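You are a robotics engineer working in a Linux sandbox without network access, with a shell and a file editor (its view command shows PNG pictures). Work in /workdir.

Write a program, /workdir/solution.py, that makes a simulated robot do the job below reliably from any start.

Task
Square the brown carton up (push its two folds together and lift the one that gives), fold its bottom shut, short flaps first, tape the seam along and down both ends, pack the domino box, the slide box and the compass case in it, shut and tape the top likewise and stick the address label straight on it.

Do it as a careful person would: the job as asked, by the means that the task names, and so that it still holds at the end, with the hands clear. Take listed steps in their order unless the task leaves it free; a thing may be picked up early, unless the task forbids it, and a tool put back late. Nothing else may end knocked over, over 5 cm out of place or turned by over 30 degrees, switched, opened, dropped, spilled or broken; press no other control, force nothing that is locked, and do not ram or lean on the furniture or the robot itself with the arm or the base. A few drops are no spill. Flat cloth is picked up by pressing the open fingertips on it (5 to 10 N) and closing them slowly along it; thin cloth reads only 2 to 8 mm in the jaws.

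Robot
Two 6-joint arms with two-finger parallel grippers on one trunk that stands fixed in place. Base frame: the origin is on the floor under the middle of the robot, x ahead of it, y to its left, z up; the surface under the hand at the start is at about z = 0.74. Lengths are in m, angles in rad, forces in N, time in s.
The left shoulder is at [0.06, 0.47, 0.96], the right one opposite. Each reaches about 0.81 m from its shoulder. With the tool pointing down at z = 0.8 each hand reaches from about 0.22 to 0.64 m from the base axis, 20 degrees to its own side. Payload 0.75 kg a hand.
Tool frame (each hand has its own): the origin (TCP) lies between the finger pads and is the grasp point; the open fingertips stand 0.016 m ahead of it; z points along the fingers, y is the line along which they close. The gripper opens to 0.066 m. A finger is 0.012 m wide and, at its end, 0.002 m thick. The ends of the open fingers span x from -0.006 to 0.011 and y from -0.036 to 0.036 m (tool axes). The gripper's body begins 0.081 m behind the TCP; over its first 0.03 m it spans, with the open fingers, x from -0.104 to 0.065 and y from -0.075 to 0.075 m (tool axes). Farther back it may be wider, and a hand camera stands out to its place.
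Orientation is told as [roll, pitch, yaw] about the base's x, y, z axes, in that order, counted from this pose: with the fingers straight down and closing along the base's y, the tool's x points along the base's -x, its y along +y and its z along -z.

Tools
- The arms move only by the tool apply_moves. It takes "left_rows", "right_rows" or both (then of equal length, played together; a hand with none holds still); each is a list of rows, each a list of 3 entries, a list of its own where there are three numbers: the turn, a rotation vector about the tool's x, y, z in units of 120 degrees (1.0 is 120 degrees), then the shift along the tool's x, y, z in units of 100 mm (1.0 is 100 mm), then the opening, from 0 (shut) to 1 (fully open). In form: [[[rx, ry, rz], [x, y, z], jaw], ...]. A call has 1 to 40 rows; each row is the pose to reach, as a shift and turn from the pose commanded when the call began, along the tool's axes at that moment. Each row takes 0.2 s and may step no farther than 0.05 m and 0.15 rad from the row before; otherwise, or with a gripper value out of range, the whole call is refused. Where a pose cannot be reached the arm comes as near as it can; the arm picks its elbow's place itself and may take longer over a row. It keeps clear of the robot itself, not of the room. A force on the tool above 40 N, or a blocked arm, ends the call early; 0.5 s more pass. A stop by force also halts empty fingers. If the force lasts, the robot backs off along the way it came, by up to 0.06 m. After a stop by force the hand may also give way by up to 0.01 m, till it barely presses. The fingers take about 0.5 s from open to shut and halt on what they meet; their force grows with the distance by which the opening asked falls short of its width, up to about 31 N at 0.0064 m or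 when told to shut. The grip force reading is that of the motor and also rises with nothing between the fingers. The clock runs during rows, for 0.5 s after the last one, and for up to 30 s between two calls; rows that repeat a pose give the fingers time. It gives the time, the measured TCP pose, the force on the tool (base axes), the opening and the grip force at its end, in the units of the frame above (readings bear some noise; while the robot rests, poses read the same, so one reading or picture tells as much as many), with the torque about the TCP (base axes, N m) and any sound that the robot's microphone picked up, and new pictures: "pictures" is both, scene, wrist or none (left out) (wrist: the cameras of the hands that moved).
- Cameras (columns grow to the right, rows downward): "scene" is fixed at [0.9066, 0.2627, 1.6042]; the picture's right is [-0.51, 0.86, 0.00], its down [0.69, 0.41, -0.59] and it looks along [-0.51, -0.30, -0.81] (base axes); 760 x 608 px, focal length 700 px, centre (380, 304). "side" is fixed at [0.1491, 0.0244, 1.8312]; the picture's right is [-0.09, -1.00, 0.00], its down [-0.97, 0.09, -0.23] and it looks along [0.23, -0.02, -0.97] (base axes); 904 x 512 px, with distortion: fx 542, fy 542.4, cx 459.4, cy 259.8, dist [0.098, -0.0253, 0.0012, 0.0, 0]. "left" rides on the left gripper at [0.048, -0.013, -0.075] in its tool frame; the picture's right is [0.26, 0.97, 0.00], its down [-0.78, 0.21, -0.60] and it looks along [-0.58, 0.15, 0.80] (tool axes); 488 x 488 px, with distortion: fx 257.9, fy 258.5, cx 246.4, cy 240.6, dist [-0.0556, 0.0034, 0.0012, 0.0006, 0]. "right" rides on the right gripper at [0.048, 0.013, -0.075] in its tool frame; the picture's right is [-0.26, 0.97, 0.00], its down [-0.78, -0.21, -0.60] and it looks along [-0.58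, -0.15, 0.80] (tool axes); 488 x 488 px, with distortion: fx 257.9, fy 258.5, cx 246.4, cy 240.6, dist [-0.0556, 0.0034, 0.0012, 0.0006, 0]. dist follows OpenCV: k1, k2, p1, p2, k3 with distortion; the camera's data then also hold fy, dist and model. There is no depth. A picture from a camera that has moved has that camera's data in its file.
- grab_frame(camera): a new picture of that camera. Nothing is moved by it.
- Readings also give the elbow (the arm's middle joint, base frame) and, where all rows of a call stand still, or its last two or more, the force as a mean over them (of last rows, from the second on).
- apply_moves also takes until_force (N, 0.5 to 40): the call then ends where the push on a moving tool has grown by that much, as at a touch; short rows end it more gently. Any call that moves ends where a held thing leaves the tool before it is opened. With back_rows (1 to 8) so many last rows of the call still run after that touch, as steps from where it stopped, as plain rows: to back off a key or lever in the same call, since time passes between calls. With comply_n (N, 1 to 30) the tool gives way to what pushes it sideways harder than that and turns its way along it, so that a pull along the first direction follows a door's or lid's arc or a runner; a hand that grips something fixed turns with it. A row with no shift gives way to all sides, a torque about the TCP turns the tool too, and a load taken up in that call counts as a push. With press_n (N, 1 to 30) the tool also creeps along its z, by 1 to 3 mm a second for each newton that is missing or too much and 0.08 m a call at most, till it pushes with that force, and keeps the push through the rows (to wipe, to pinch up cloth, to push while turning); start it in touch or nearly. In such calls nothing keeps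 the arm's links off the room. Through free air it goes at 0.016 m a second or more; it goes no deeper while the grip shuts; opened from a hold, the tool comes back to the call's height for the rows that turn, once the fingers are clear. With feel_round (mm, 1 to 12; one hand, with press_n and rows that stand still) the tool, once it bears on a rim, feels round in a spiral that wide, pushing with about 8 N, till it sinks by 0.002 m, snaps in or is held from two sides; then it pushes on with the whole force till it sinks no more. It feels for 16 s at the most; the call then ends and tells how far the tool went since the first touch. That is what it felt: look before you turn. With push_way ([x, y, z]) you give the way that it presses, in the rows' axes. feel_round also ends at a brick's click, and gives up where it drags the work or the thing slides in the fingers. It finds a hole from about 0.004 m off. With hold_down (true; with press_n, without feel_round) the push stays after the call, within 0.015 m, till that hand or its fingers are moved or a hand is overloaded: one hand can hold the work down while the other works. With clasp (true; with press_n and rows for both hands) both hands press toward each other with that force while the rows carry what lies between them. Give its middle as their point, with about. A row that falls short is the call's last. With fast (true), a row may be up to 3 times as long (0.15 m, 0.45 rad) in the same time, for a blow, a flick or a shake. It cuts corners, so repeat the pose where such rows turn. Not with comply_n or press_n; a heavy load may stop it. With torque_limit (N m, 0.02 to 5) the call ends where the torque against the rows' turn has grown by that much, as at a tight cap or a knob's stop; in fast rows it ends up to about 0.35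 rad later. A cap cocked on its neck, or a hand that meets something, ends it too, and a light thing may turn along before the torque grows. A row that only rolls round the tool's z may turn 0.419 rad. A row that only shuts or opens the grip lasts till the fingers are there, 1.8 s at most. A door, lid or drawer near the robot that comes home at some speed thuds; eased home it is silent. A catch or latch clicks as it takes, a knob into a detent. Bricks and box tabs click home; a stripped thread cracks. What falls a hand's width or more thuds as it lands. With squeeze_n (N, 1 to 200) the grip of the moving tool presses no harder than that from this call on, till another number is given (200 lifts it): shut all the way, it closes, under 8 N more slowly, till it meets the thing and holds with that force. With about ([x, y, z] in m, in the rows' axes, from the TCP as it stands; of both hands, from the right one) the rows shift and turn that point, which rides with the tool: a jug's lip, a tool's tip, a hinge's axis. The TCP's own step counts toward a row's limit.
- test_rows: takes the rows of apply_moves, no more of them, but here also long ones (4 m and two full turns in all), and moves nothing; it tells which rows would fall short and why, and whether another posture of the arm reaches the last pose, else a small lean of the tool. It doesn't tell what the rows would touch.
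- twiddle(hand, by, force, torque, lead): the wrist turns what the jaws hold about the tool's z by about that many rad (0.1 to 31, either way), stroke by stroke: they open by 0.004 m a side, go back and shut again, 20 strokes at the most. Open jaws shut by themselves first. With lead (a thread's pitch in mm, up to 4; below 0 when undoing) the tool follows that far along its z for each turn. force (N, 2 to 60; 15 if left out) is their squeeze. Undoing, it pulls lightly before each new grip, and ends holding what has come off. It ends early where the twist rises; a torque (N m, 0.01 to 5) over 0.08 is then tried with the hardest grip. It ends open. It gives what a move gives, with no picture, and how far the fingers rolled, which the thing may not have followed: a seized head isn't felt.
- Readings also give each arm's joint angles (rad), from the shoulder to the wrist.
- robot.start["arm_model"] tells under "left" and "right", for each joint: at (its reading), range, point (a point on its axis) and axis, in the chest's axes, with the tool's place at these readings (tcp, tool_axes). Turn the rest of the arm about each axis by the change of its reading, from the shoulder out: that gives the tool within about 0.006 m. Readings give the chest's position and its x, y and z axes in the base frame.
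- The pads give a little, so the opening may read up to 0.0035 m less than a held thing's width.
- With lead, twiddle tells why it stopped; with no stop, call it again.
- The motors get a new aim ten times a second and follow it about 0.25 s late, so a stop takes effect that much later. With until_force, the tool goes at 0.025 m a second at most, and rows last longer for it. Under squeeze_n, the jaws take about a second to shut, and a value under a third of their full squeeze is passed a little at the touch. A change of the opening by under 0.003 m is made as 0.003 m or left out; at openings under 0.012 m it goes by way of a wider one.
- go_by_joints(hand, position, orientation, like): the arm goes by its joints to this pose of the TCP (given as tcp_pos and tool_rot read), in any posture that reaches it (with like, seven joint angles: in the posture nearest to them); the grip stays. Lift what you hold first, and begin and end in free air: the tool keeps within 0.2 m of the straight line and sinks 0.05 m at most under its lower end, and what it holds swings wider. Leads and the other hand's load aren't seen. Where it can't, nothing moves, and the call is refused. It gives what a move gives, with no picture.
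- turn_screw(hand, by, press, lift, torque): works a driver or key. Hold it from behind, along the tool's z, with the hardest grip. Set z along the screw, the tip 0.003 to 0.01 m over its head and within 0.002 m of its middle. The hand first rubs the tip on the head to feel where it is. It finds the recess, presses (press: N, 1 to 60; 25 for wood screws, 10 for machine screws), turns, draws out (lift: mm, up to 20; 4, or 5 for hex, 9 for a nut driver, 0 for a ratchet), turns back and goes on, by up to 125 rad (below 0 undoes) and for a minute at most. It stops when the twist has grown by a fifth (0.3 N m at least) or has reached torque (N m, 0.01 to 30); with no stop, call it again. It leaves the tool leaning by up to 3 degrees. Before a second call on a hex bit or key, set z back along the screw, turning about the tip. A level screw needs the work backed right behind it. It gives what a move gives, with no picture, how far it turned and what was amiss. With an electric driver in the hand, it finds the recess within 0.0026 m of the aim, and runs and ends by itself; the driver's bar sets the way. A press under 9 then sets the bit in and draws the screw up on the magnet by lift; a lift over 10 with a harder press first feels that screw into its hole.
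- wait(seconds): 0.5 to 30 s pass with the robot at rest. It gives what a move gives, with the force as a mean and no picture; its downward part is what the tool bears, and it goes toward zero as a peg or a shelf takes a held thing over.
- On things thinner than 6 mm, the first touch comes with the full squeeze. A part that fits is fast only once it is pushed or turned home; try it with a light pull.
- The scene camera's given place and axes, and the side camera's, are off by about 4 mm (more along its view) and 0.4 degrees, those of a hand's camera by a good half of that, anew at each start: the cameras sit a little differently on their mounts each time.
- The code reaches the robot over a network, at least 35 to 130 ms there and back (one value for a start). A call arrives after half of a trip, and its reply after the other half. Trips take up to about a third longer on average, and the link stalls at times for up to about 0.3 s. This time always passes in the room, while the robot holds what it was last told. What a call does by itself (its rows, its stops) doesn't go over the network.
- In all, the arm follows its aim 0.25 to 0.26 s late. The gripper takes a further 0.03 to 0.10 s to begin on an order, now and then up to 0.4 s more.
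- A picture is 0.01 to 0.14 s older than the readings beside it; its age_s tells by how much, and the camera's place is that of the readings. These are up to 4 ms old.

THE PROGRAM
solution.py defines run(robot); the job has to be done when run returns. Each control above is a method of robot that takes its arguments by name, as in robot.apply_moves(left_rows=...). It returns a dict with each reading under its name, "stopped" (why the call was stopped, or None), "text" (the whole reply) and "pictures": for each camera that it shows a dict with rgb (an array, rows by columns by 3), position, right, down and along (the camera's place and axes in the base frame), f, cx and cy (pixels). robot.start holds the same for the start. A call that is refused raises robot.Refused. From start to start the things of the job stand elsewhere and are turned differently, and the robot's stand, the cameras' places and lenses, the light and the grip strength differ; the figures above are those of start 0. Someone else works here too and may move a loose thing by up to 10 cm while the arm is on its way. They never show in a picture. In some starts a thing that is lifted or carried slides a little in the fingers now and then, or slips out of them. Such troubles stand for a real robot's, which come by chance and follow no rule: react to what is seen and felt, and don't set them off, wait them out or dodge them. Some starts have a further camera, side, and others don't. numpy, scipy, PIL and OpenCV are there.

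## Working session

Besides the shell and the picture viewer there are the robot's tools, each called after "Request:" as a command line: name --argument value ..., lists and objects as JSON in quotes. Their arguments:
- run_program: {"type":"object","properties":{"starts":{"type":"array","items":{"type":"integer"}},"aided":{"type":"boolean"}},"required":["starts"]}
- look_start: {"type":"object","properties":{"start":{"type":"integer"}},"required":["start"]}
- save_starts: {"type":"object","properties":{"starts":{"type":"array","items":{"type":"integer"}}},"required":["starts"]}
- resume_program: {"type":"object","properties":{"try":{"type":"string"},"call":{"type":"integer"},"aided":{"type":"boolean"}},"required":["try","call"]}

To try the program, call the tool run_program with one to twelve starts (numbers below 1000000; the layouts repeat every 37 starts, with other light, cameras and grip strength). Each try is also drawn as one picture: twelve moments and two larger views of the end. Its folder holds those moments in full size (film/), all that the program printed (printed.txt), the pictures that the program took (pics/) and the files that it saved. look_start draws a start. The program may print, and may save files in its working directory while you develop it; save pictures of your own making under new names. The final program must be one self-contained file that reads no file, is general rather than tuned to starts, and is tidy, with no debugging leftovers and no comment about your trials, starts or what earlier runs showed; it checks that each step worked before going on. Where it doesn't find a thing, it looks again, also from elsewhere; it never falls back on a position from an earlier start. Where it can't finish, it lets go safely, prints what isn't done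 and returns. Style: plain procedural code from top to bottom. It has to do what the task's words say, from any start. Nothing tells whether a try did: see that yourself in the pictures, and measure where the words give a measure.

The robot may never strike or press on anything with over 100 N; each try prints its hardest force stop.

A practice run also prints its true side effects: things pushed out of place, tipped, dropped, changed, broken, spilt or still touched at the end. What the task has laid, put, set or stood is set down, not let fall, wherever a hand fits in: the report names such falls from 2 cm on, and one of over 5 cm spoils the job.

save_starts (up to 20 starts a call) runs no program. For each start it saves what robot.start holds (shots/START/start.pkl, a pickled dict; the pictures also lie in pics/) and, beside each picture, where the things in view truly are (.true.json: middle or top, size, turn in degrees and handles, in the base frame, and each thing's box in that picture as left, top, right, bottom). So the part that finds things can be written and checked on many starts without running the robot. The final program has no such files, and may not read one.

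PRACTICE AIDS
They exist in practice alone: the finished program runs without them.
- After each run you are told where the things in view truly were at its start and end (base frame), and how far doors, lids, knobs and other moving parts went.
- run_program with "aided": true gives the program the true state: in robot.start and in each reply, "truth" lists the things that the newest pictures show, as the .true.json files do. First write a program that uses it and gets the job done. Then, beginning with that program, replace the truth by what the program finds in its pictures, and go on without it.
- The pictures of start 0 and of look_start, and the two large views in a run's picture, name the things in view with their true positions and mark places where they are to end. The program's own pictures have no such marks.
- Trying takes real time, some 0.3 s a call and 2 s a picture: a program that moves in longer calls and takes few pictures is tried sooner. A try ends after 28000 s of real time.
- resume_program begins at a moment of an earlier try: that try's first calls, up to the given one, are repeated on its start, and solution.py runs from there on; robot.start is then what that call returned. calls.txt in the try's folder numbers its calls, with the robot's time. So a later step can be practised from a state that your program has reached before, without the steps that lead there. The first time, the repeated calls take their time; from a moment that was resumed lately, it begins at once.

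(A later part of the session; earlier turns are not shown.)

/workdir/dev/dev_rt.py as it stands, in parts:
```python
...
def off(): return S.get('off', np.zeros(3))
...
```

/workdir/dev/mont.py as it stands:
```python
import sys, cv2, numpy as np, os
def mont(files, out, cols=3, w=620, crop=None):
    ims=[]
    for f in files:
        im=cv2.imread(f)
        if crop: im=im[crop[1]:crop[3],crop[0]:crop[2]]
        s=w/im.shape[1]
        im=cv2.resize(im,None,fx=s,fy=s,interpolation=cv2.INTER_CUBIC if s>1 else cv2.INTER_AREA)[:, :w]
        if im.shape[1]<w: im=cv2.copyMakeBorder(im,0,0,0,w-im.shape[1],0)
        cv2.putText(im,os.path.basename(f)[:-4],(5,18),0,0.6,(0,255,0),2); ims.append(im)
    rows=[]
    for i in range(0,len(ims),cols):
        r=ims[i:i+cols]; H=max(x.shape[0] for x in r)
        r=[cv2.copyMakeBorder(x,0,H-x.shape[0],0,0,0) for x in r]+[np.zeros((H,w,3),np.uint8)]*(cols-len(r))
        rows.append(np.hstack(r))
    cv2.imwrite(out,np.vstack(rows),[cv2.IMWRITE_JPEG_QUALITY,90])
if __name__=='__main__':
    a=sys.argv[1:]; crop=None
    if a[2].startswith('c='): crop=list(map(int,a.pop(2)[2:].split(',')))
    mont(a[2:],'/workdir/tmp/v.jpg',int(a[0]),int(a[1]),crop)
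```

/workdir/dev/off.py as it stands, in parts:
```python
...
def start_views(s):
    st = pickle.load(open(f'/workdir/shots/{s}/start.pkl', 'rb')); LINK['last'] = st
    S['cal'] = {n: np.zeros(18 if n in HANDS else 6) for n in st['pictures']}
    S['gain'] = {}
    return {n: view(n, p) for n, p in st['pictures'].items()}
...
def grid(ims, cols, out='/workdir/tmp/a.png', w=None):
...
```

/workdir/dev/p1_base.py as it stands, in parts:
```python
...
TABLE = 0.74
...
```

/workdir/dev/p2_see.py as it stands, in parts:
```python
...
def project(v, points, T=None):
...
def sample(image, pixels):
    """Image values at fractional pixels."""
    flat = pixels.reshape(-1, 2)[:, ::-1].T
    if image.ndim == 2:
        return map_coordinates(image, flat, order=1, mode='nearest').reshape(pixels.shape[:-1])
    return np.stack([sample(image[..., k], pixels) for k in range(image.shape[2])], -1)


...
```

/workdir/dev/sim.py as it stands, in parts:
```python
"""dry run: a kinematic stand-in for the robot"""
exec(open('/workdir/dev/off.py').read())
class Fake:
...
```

View /workdir/tmp/v.jpg

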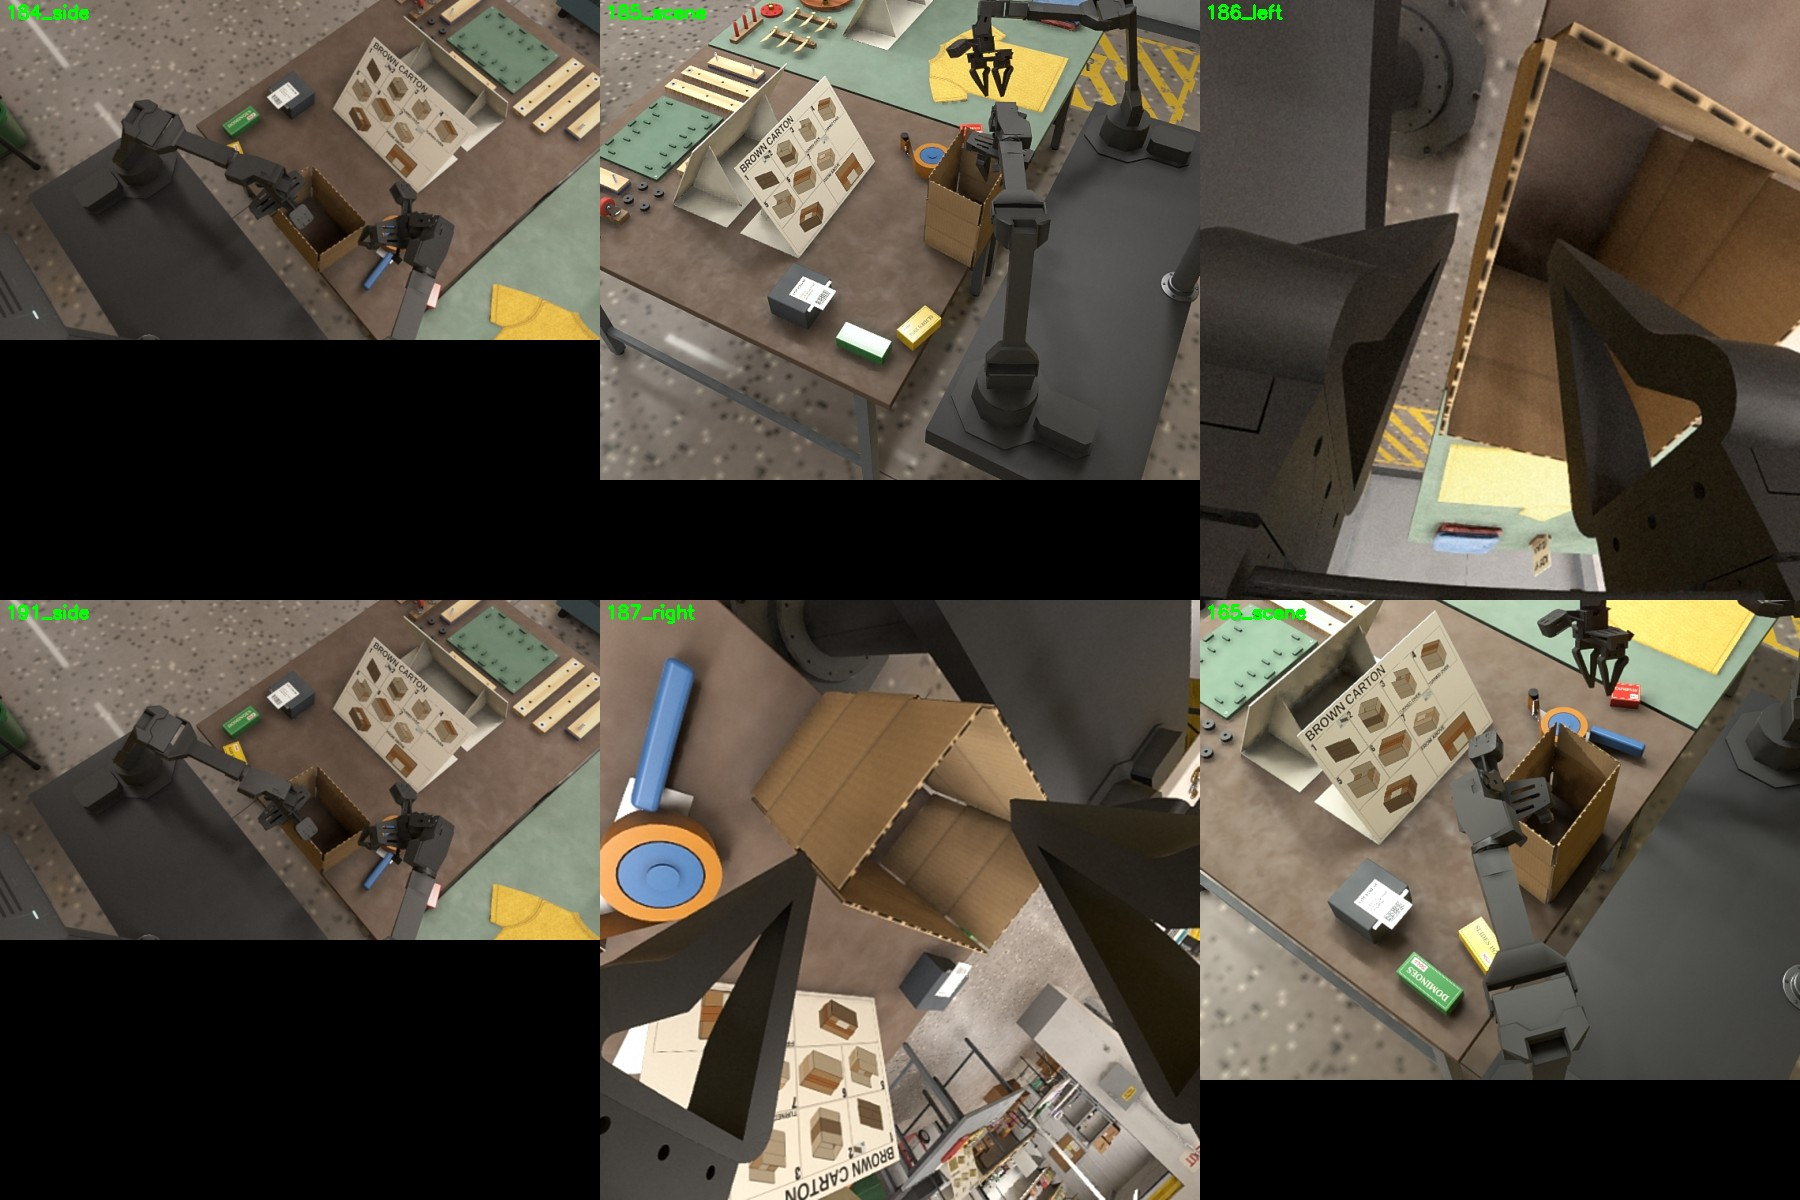

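```bash
cd /workdir/runs/082_start25/pics; ls | grep png | awk -F_ '$1>=200 && $1<=250' | tr '\n' ' '; cd /workdir/dev; sed -n 1,119p dev_rt.py
```

```text
202_side.png 205_side.png 206_scene.png 207_left.png 208_right.png 212_side.png 213_scene.png 214_left.png 215_right.png 220_side.png 223_side.png 224_scene.png 225_left.png 226_right.png 231_side.png 234_side.png 237_side.png 238_scene.png 239_left.png 240_right.png 244_side.png 247_side.png 249_side.png 250_scene.png 
# ---- DEV runtime
import sys, pickle, base64, time, traceback
np.set_printoptions(precision=4, suppress=True, linewidth=220)
def log(*a, **k):
    with open('log.txt', 'a') as f: print(*a, file=f, **k)
def after_call(name, r):
    S['n'] = S.get('n', 0) + 1
    if name != 'grab_frame': LINK.pop('truth', None)
    if r.get('truth') is not None: LINK.setdefault('truth', {}).update({t['name']: t for t in r['truth']})
    if name == 'grab_frame': return
    s = '#%d t=%.0f' % (S['n'], r['time_s'])
    for h in HANDS:
        if h in S['aim'] and LINK.get('was' + h) is not S['aim'][h]:
            LINK['was' + h] = S['aim'][h]
            M, C = tool(h), aimed(h)
            LINK.setdefault('raw', []).append((h, joints(h), S['cmd'][h], r[h + '_wrist_force'], r[h + '_ft_torque'], S['aim'][h]))
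            s += ' | %s %s e%s r%s F%s w%.1f' % (h[0], np.round(M[:3, 3], 3), np.round((M[:3, 3] - C[:3, 3]) * 1000).astype(int), np.round(np.degrees(rotvec(M[:3, :3] @ C[:3, :3].T)), 1), np.round(r[h + '_wrist_force']).astype(int), r[h + '_width'] * 1000)
    if r['stopped']: s += ' STOP ' + str(r['stopped'])[:110]
    extra = [l for l in r['text'].split('\n') if not l.startswith(('stops so far', 'stopped in', 'left_', 'right_', 'chest', 'time_s', 'left joints', 'right joints'))]
    for l in extra:
        if l.startswith('heard'): LINK.setdefault('heard', []).append(l[7:])
    if LINK.get('quiet') == 2: extra = [l for l in extra if not l.startswith('heard')]
    if not LINK.get('quiet') or r['stopped'] or extra: log(' '.join(s.split()), *extra)
def mark(name):
    log('== MARK', name, S.get('n', 0))
    S['last'] = {k: v for k, v in LINK['last'].items() if k not in ('pictures', 'truth')}
    pickle.dump(S, open('mark_%s.pkl' % name, 'wb'))
def show(*names):
    T = LINK.get('truth', {})
    now = lambda n: '%.0f' % T['brown carton ' + n]['now'] if 'brown carton ' + n in T else '?'
    for n, t in T.items():
        if any(k in n for k in names) and 'now' not in t and 'centre' in t and n != 'brown carton': log('     T', n, t['centre'], 'yaw', t['yaw'], 'tilt', t['tilt'], t['foot_top_z'])
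    if 'carton' in names and T:
        t = T.get('brown carton')
        log('     C', *([t['centre'], 'yaw', t['yaw'], 'tilt', t['tilt']] if t else []), 'corner', now('left wall'), now('right wall'), *[e + ' ' + ','.join(now('%s %s flap' % (w, e)) for w in ('front', 'right', 'back', 'left')) for e in ('bottom', 'top')])
def peek(*names, cam='side'):
    v = look(cam); show('carton', *names); return v[0]
def keep(name, x):
    LINK['kept'] = LINK.get('kept', 0) + 1
    pickle.dump(x, open('keep_%03d_%s.pkl' % (S.get('n', 0), name), 'wb'))
def true_carton():
    """carton frame from the truth: front wall's middle, and flap pivots"""
    T = LINK.get('truth', {}); g = lambda n: T.get('brown carton ' + n)
    out = {}
    for k, n in enumerate(['front', 'right', 'back', 'left']):
        for e, (end, off) in enumerate((('bottom', 4), ('top', 8))):
            t = g('%s %s flap' % (n, end))
            if t: out[off + k] = (np.array(t['centre']), t['now'])
    return out
def report_carton(views, T, shape, spread, counts):
    P = plates(T, shape); tr = true_carton(); e = ''
    if tr:
        C = np.array([c for c, a in tr.values()]) + off()
        E = min((np.array([P[k - k % 4 + (k + r) % 4][:3, 3] for k in tr]) - C for r in (0, 2)), key=lambda E: np.abs(E).sum()) * 1000
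        e = 'err %s dev %s' % (np.round(E.mean(0)).astype(int), np.round(np.abs(E - E.mean(0)).max(0)).astype(int))
    log('  FIT', np.round(T[:3, 3], 3), 'yaw %.0f' % np.degrees(yaw_of(T)), ','.join('%.0f' % a for a in np.degrees(shape)), '%.2f' % (counts[:, 0].sum() / (counts[:, 1].sum() + 20)), ' '.join('%d/%d' % tuple(c) for c in counts), e)
def heard():
    h = LINK.pop('heard', []); return ','.join(h)
TRUE_NAME = {'tape gun': 'blue tape gun', 'label': 'address label'}
def report_thing(name, views, place, spread, counts):
    t = LINK.get('truth', {}).get(TRUE_NAME.get(name, name)); e = ''
    if t: e = 'err %s %.1f' % (np.round((place[:2] - t['centre'][:2] - off()[:2]) * 1000, 1), (np.degrees(place[2]) - t['yaw'] + 90) % 180 - 90 if name in BOXES else (np.degrees(place[2]) - t['yaw'] + 180) % 360 - 180)
    log('  THING %-12s' % name, np.round(place[:2], 3), '%.0f' % np.degrees(wrap(place[2])), e, 'spread', np.round(spread[:2] * 1000, 1), ' '.join('%d/%d' % tuple(c) for c in counts))
def off(): return S.get('off', np.zeros(3))
def note_offset(place):
    t = LINK.get('truth', {}).get('brown carton')
    if LINK.get('truth'): S['off'] = np.zeros(3)
    if t:
        S['off'] = np.r_[apply(planar(*place), [-0.075, 0, 0])[:2] - t['centre'][:2], 0]; log('OFF', S['off'] * 1000, 'yaw', round(np.degrees(place[2]) - t['yaw'], 1))
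def pack_views(views): return dict(views=[{k: (x.astype(np.float16) if k == 'rgb' else x) for k, x in v.items() if k != 'soft'} for v in views], truth=LINK.get('truth'), S={k: x for k, x in S.items() if k != 'last'})
def true_pose(name):
    t = LINK.get('truth', {}).get(TRUE_NAME.get(name, name))
    return t
def report_held(name, hand, G, views, spread, counts):
    t = true_pose(name); e = ''; T = tool(hand) @ inv(G)
    if t:
        e = 'err(tool) %s' % np.round(tool(hand)[:3, :3].T @ (T[:3, 3] - t['centre'] - off()) * 1000, 1)
        if 'handles' in t:
            v = tool(hand)[:3, :3].T @ (np.array(t['centre']) - t['handles'][0]); e += ' true lam %.1f' % np.degrees(np.arctan2(v[2], v[0]))
    log('  HELD', name, np.round(G[:3, 3] * 1000, 1), 'lam %.1f' % np.degrees(np.arctan2(G[0, 2], abs(G[0, 0]))), e, 'spread', np.round(spread[[0, 2, 4]] * [1000, 1000, 57], 1), ' '.join('%d/%d' % tuple(c) for c in counts))
    keep('held', dict(pack_views(views), G=G, name=name, hand=hand, T=tool(hand)))
def report_gun(views, g, spread, counts):
    t = true_pose('tape gun'); T = tool('right') @ inv(gun_grip(g)); e = ''; D = inv(deck())
    if t:
        c, h = apply(inv(T), t['centre'] + off()), apply(inv(T), t['handles'][0] + off())
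        v = c - h; yaw = np.arctan2(v[1], v[0]) - np.arctan2(0.017, 0.093); pit = np.arctan2(-v[2], np.hypot(v[0], v[1]))
        e = 'true %s' % np.round(apply(D @ T @ pose(c, turn([0, 0, yaw]) @ turn([0, pit, 0])), ROLLER) * 1000).astype(int)
    x = (D @ T)[:3, 0]
    log('  GUN', np.round(g[:3] * 1000).astype(int), np.degrees(g[3:]).round(1), 'at', np.round(apply(D @ T, ROLLER) * 1000).astype(int), e, 'lean %.0f' % np.degrees(np.arctan2(-x[1], -x[2])),
        'F', np.round(D[:3, :3] @ LINK['last']['right_wrist_force']).astype(int), 'w%.1f' % (1000 * width('right')), ' '.join('%d/%d' % tuple(c) for c in counts), heard())
    keep('gun', dict(pack_views(views), g=g, T=tool('right')))
def dev_run(robot, first, last, resume=None, without=()):
    import zlib
    LINK.update(quiet=2, without=without)
    try:
        if resume:
            S.update(pickle.loads(zlib.decompress(base64.b64decode(resume)))); LINK.update(robot=robot, last=robot.start)
            if not isinstance(S['rest'], dict): S['rest'] = {'tape gun': S['rest']}
            if 'tape gun' in S['place']: S.setdefault('home', S['place']['tape gun'])
            if 'left_tcp_pos' not in robot.start: LINK['last'] = S['last']
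        else: begin(robot)
        if 'experiment' in globals(): return experiment(robot)
        for k in range(first, last + 1):
            t0 = time.time(); persist(STEPS[k][1]); h = heard()
            log('STEP', k, STEPS[k][0], 'done t=%.0f' % LINK['last']['time_s'], 'real %.0f' % (time.time() - t0), h[:80]); mark(str(k + 1))
    except Exception as e:
        log('FAIL', traceback.format_exc()[-700:]); print('FAIL', repr(e)[:200])
        try: look(*fixed_cameras(), *HANDS); show('carton')
        except Exception: pass
def gun_truth(what):
    if 'off' not in S: return log('  ', what, heard())
    look('scene'); t = true_pose('tape gun')
    if not t: return log('  ', what, heard())
    T = tool('right') @ inv(gun_grip(S['grasp'])); D = inv(deck())
    c, h = apply(inv(T), t['centre'] + off()), apply(inv(T), t['handles'][0] + off())
    v = c - h; yaw = np.arctan2(v[1], v[0]) - np.arctan2(0.017, 0.093); pit = np.arctan2(-v[2], np.hypot(v[0], v[1]))
    W = D @ T @ pose(c, turn([0, 0, yaw]) @ turn([0, pit, 0]))
    log('  ', what, np.round(apply(W, ROLLER) * 1000).astype(int), 'tw %.1f p %.1f' % (np.degrees(yaw + S['grasp'][4]), np.degrees(pit)), 'tilt', t['tilt'], 'F', np.round(D[:3, :3] @ LINK['last']['right_wrist_force']).astype(int), 'w%.1f' % (1000 * width('right')), heard())
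```

```bash
cd /workdir/runs/082_start25/pics; python3 /workdir/dev/mont.py 3 560 213_scene.png 214_left.png 215_right.png 224_scene.png 225_left.png 226_right.png; cd ../../082_start34; grep -n "" log.txt | cut -c1-200 | sed -n '/MARK 3/,/MARK 5/p'
```

```text
20:== MARK 3 60
21:  enter left slide_flat 0.46 2
22:  enter right slide_flat 0.41 5
23:  FIT [ 0.445 -0.002  0.746] yaw -90 2,0,0,0,0,0,0,0,0 0.80 94/110 106/122 43/52 64/80 err [0 0 0] dev [0 0 1]
24:  FIT [0.457 0.028 0.746] yaw -82 2,0,0,0,0,0,0,0,0 0.80 102/111 107/126 48/60 62/81 err [ 0  0 -1] dev [1 0 1]
25:  enter left square_up 0.36 0
26:  enter right square_up 0.39 0
27:  FIT [0.457 0.028 0.745] yaw -82 2,0,0,0,0,0,0,0,0 0.81 150/161 127/157 18/21 7/12 err [ 0  0 -1] dev [1 0 1]
28:  folds 2 3 [-193.     2.8] [179.5   9.7] slack 0.2
29:     C [0.452, 0.105, 0.742] yaw -83.0 tilt 0 corner 2 2 bottom ?,0,0,0 top 0,-0,0,0
30:  folds 2 17 [-189.8    2.9] [181.4   9.9] slack -1.2
31:     C [0.452, 0.102, 0.742] yaw -82.0 tilt 0 corner 2 2 bottom ?,0,0,0 top 0,-0,0,0
32:  folds 12.0 17 [-189.6    3.1] [179.1  34.5] slack -0.4
33:     C [0.452, 0.102, 0.742] yaw -82.0 tilt 0 corner 12 12 bottom ?,0,0,0 top 0,-0,0,0
34:  folds 28.0 15 [-187.6    4. ] [163.  80.] slack -3.1
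35:     C [0.453, 0.1, 0.743] yaw -82.0 tilt 1 corner 31 31 bottom ?,0,0,0 top 0,-0,0,0
36:  folds 45.0 10 [-150.4    1.6] [166.4 119.3] slack -7.4
37:     C [0.455, 0.061, 0.742] yaw -82.0 tilt 0 corner 51 51 bottom ?,0,0,0 top 0,-0,0,0
38:  folds 65.0 7 [-100.4    2.7] [168.5 145.8] slack -12.1
39:     C [0.459, 0.011, 0.743] yaw -83.0 tilt 0 corner 73 73 bottom ?,0,0,0 top 0,-0,0,0
40:  folds 92.0 5 [-74.2   3.9] [140.5 154.5] slack -2.1
41:     C [0.465, -0.015, 0.745] yaw -82.0 tilt 1 corner 94 94 bottom ?,0,0,0 top 0,-0,0,0
42:     C [0.465, -0.015, 0.742] yaw -82.0 tilt 0 corner 113 113 bottom ?,0,0,0 top 0,-0,0,0
43:     C [0.474, -0.004, 0.742] yaw -82.0 tilt 0 corner 135 135 bottom 0,0,0,0 top 0,-0,0,?
44:     C [0.465, -0.021, 0.742] yaw -82.0 tilt 0 corner 105 105 bottom ?,0,0,0 top 0,-0,0,0
45:  FIT [ 0.461 -0.024  0.817] yaw -82 84,-0,1,0,-0,0,1,-0,0 0.78 87/115 118/147 126/146 94/114 err [ 1  0 -1] dev [1 1 1]
46:STEP 3 squaring the carton done t=173 real 161 
47:== MARK 4 118
48:  enter right stand_up 0.42 3
49:  FIT [ 0.461 -0.023  0.817] yaw -82 84,-0,2,1,0,1,2,-1,-0 0.73 80/112 137/164 26/34 31/43 err [ 1  1 -1] dev [1 1 1]
50:     C [0.278, -0.015, 0.865] yaw -90.0 tilt 90 corner 84 84 bottom 0,0,0,0 top 0,-0,0,?
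51:  FIT [ 0.35  -0.019  0.865] yaw -90 84,-2,1,-4,0,1,2,-1,-0 0.39 34/119 30/129 52/91 83/157 err [1 0 1] dev [2 1 0]
52:  FIT [ 0.35  -0.019  0.865] yaw -90 84,-0,1,-4,0,1,2,-1,-0 0.39 30/118 32/129 57/92 84/157 err [1 0 1] dev [2 1 0]
53:  FIT [0.42  0.037 0.817] yaw -90 69,-1,5,0,-0,1,2,-0,-0 0.10 5/151 12/84 6/114 23/84 err [ 42  56 -75] dev [134  20 129]
54:STEP 4 standing it up done t=209 real 58 
55:== MARK 5 138
```

View /workdir/tmp/v.jpg

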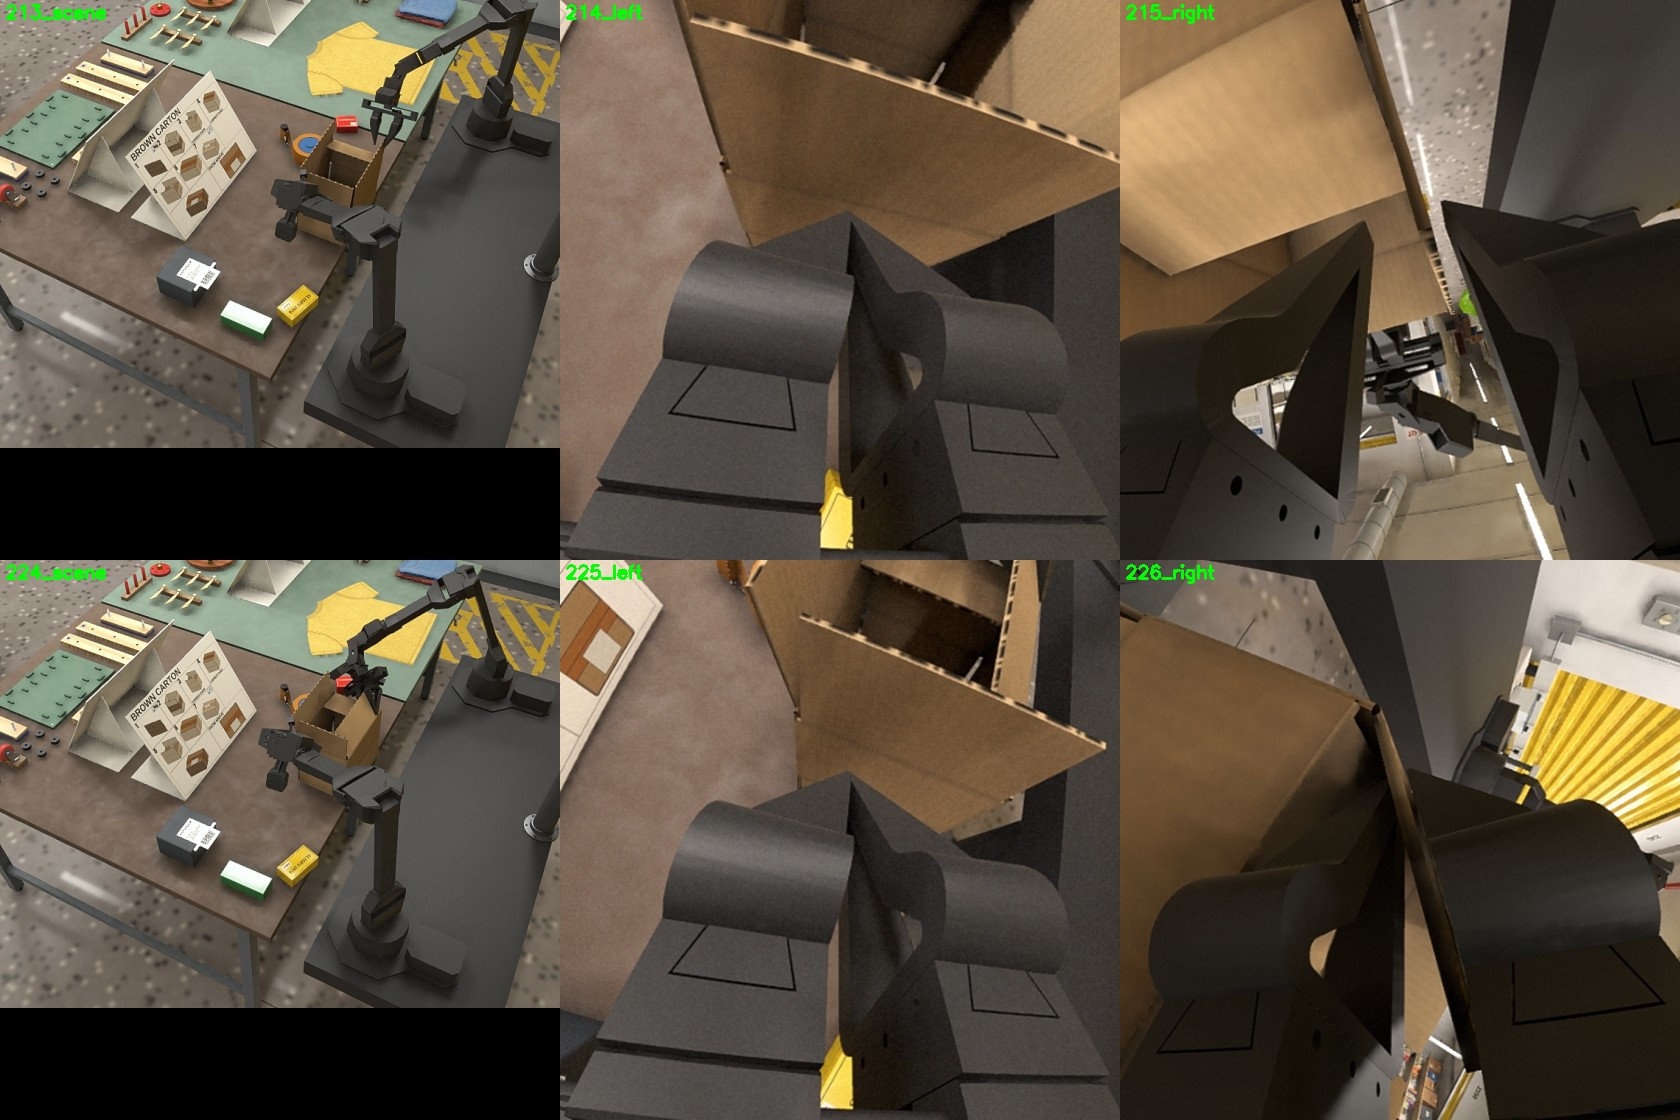

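```bash
cd /workdir/dev; cat off.py; sed -n 1,30p p6_room.py; grep -n "STAND\|SITE =" p*.py | head
```

```text
"""offline loader of the solution parts"""
import glob, os, pickle, json, sys
os.chdir('/workdir/dev')
for _f in sorted(glob.glob('/workdir/dev/p[0-9]*.py')) + ['/workdir/dev/dev_rt.py']:
    exec(compile(open(_f).read(), _f, 'exec'))
def log(*a, **k):
    if VERBOSE: print(*a, **k)
VERBOSE = True
def keep(*a): pass
def mark(*a): pass
def things(s):
    T = {}
    for c in ['scene', 'side', 'left', 'right']:
        f = f'/workdir/shots/{s}/pics/000_{c}.true.json'
        if os.path.exists(f):
            for t in json.load(open(f))['things']: T[t['name']] = t
    return T
def start_views(s):
    st = pickle.load(open(f'/workdir/shots/{s}/start.pkl', 'rb')); LINK['last'] = st
    S['cal'] = {n: np.zeros(18 if n in HANDS else 6) for n in st['pictures']}
    S['gain'] = {}
    return {n: view(n, p) for n, p in st['pictures'].items()}
def starts(): return sorted(int(x) for x in os.listdir('/workdir/shots'))
def grid(ims, cols, out='/workdir/tmp/a.png', w=None):
    if w: ims = [cv2.resize(i, (w, int(i.shape[0] * w / i.shape[1])), interpolation=cv2.INTER_AREA if w < i.shape[1] else cv2.INTER_CUBIC) for i in ims]
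    ims = [np.clip(i,0,255) for i in ims]
    ims = [i if i.ndim == 3 else np.dstack([i] * 3) for i in ims]
    W = max(i.shape[1] for i in ims); rows = []
    for k in range(0, len(ims), cols):
        r = ims[k:k + cols]; H = max(i.shape[0] for i in r)
        r = [cv2.copyMakeBorder(i.astype(np.uint8), 0, H - i.shape[0], 0, W - i.shape[1], 0) for i in r] + [np.zeros((H, W, 3), np.uint8)] * (cols - len(r))
        rows.append(np.hstack(r))
    cv2.imwrite(out, np.vstack(rows)[:, :, ::-1])
def draw(v, poses, outline=None, window=3):
    im = np.clip(v['rgb'],0,255).astype(np.uint8)
    body, local, outward, along, colour = (outline or carton_outline)(poses, v, window)
    P = np.einsum('nij,nj->ni', poses[body, :3, :3], local) + poses[body, :3, 3]
    O, A = (np.einsum('nij,nj->ni', poses[body, :3, :3], a) for a in (outward, along))
    if len(P):
        px, n, found, shown = find_edges(v, P, O, A, colour, window); uv = project(v, P)
        good = found & (np.linalg.norm(px - uv, axis=1) < 1.5)
        for p, g in zip(uv, good): cv2.circle(im, tuple(np.round(p * 8).astype(int).tolist()), 10, (0, 255, 0) if g else (255, 0, 255), -1, cv2.LINE_AA, 3)
    return im
def kept(run, n):
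    f = glob.glob('/workdir/runs/%s/keep_%03d_*.pkl' % (run.replace(':', '_start'), n))[0]; K = pickle.load(open(f, 'rb'))
    S.clear(); S.update(K['S']); LINK['truth'] = K['truth'] or {}
    for v in K['views']: v['rgb'] = v['rgb'].astype(np.float32)
    return K
def crop(v, im, pts, pad=15):
    p = project(v, pts); H, W = im.shape[:2]
    c = np.clip(p, 0, [W, H]); lo, hi = c.min(0) - pad, c.max(0) + pad; m = (lo + hi) / 2; r = max(hi - lo) / 2
    x0, y0, x1, y1 = int(max(0, m[0] - r)), int(max(0, m[1] - r)), int(min(W, m[0] + r)), int(min(H, m[1] + r))
    return im[y0:y1, x0:x1]


# ------------------------------------------------------------- making room

SITE, STAND = np.array([0.362, -0.015]), np.array([0.35, -0.025])
ALONG, TURNED = np.radians(90), np.radians(157)
FOLD = (LENGTH + BREADTH) / 2
GUN_GRASP = pose([-0.058, -0.017, -0.008], DOWN @ rot(Z, 180))
# Where each box goes in the carton: across it, along it, the height of its foot and its tilt in degrees.
STOWAGE = {'domino box': (0.003, -0.033, 0.762, -8), 'slide box': (0.015, 0.033, 0.762, 8), 'compass case': (0.02, 0, 0.788, 0)}


def gun_grasps(gun):
    """Ways to the gun's handle, and on along the arc on which it swings down against the hand."""
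    paths = []
    for yaw in (0, -5, 5, -10, 10):
        T = gun @ pose(GUN_GRASP[:3, 3], rot(Z, yaw) @ GUN_GRASP[:3, :3])
        arc = [shifted(T, 0.2 * np.sin(a) * Z + 0.2 * (1 - np.cos(a)) * T[:3, 0]) for a in np.radians([0, 15, 30, 45, 58])]
        paths.append([shifted(T, 0.08 * Z)] + arc)
    return paths


def plan_gun(gun, count=6):
    blocks = obstacles(['tape gun', 'table'])
    options = [choose('right', [path[:count]], blocks, 0.8) for path in gun_grasps(gun)]
    return max(options, key=lambda option: min(option[0], 0.1))


def box_grasp(name, along, lean):
    """Tool pose in a box's frame, with the fingers down its long sides."""
p6_room.py:5:SITE, STAND = np.array([0.362, -0.015]), np.array([0.35, -0.025])
p6_room.py:75:    return np.vstack([[*SITE, TABLE + 0.025, 0.156], balls_over(planar(*STAND, ALONG), [0.13, 0.078], 0.012)])
p7_fold.py:45:    goal = min((on_table(planar(*STAND, yaw), 0, square) for yaw in (ALONG, -ALONG)), key=lambda T: gap(T, hanging)[1])
```

```bash
cd /workdir/dev; cat > /tmp/edge.py <<'E'
import sys; sys.path.insert(0,'/workdir/dev')
exec(open('/workdir/dev/off.py').read())
ims=[]
for s in range(37):
    V=start_views(s); v=V['scene']
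    xs=np.arange(0.40,0.15,-0.002); ys=np.arange(0.3,-0.3,-0.002)
    P=np.stack(np.broadcast_arrays(xs[:,None],ys[None],TABLE),-1).reshape(-1,3)
    im=np.clip(sample(v['rgb'],project(v,P)).reshape(len(xs),len(ys),3)*1.3,0,255).astype(np.uint8).copy()
    px=lambda x,y:(int((0.3-y)/0.002),int((0.4-x)/0.002))
    cv2.rectangle(im,px(0.35-0.078,0.09),px(0.35+0.078,-0.14),(255,255,0),1)
    cv2.rectangle(im,px(0.362-0.078,0.10),px(0.362+0.078,-0.13),(0,255,0),1)
    cv2.putText(im,str(s),(2,14),0,0.5,(255,0,0),2)
    ims.append(im)
grid(ims,5)
E
python3 /tmp/edge.py
```

```text
(no output)
```

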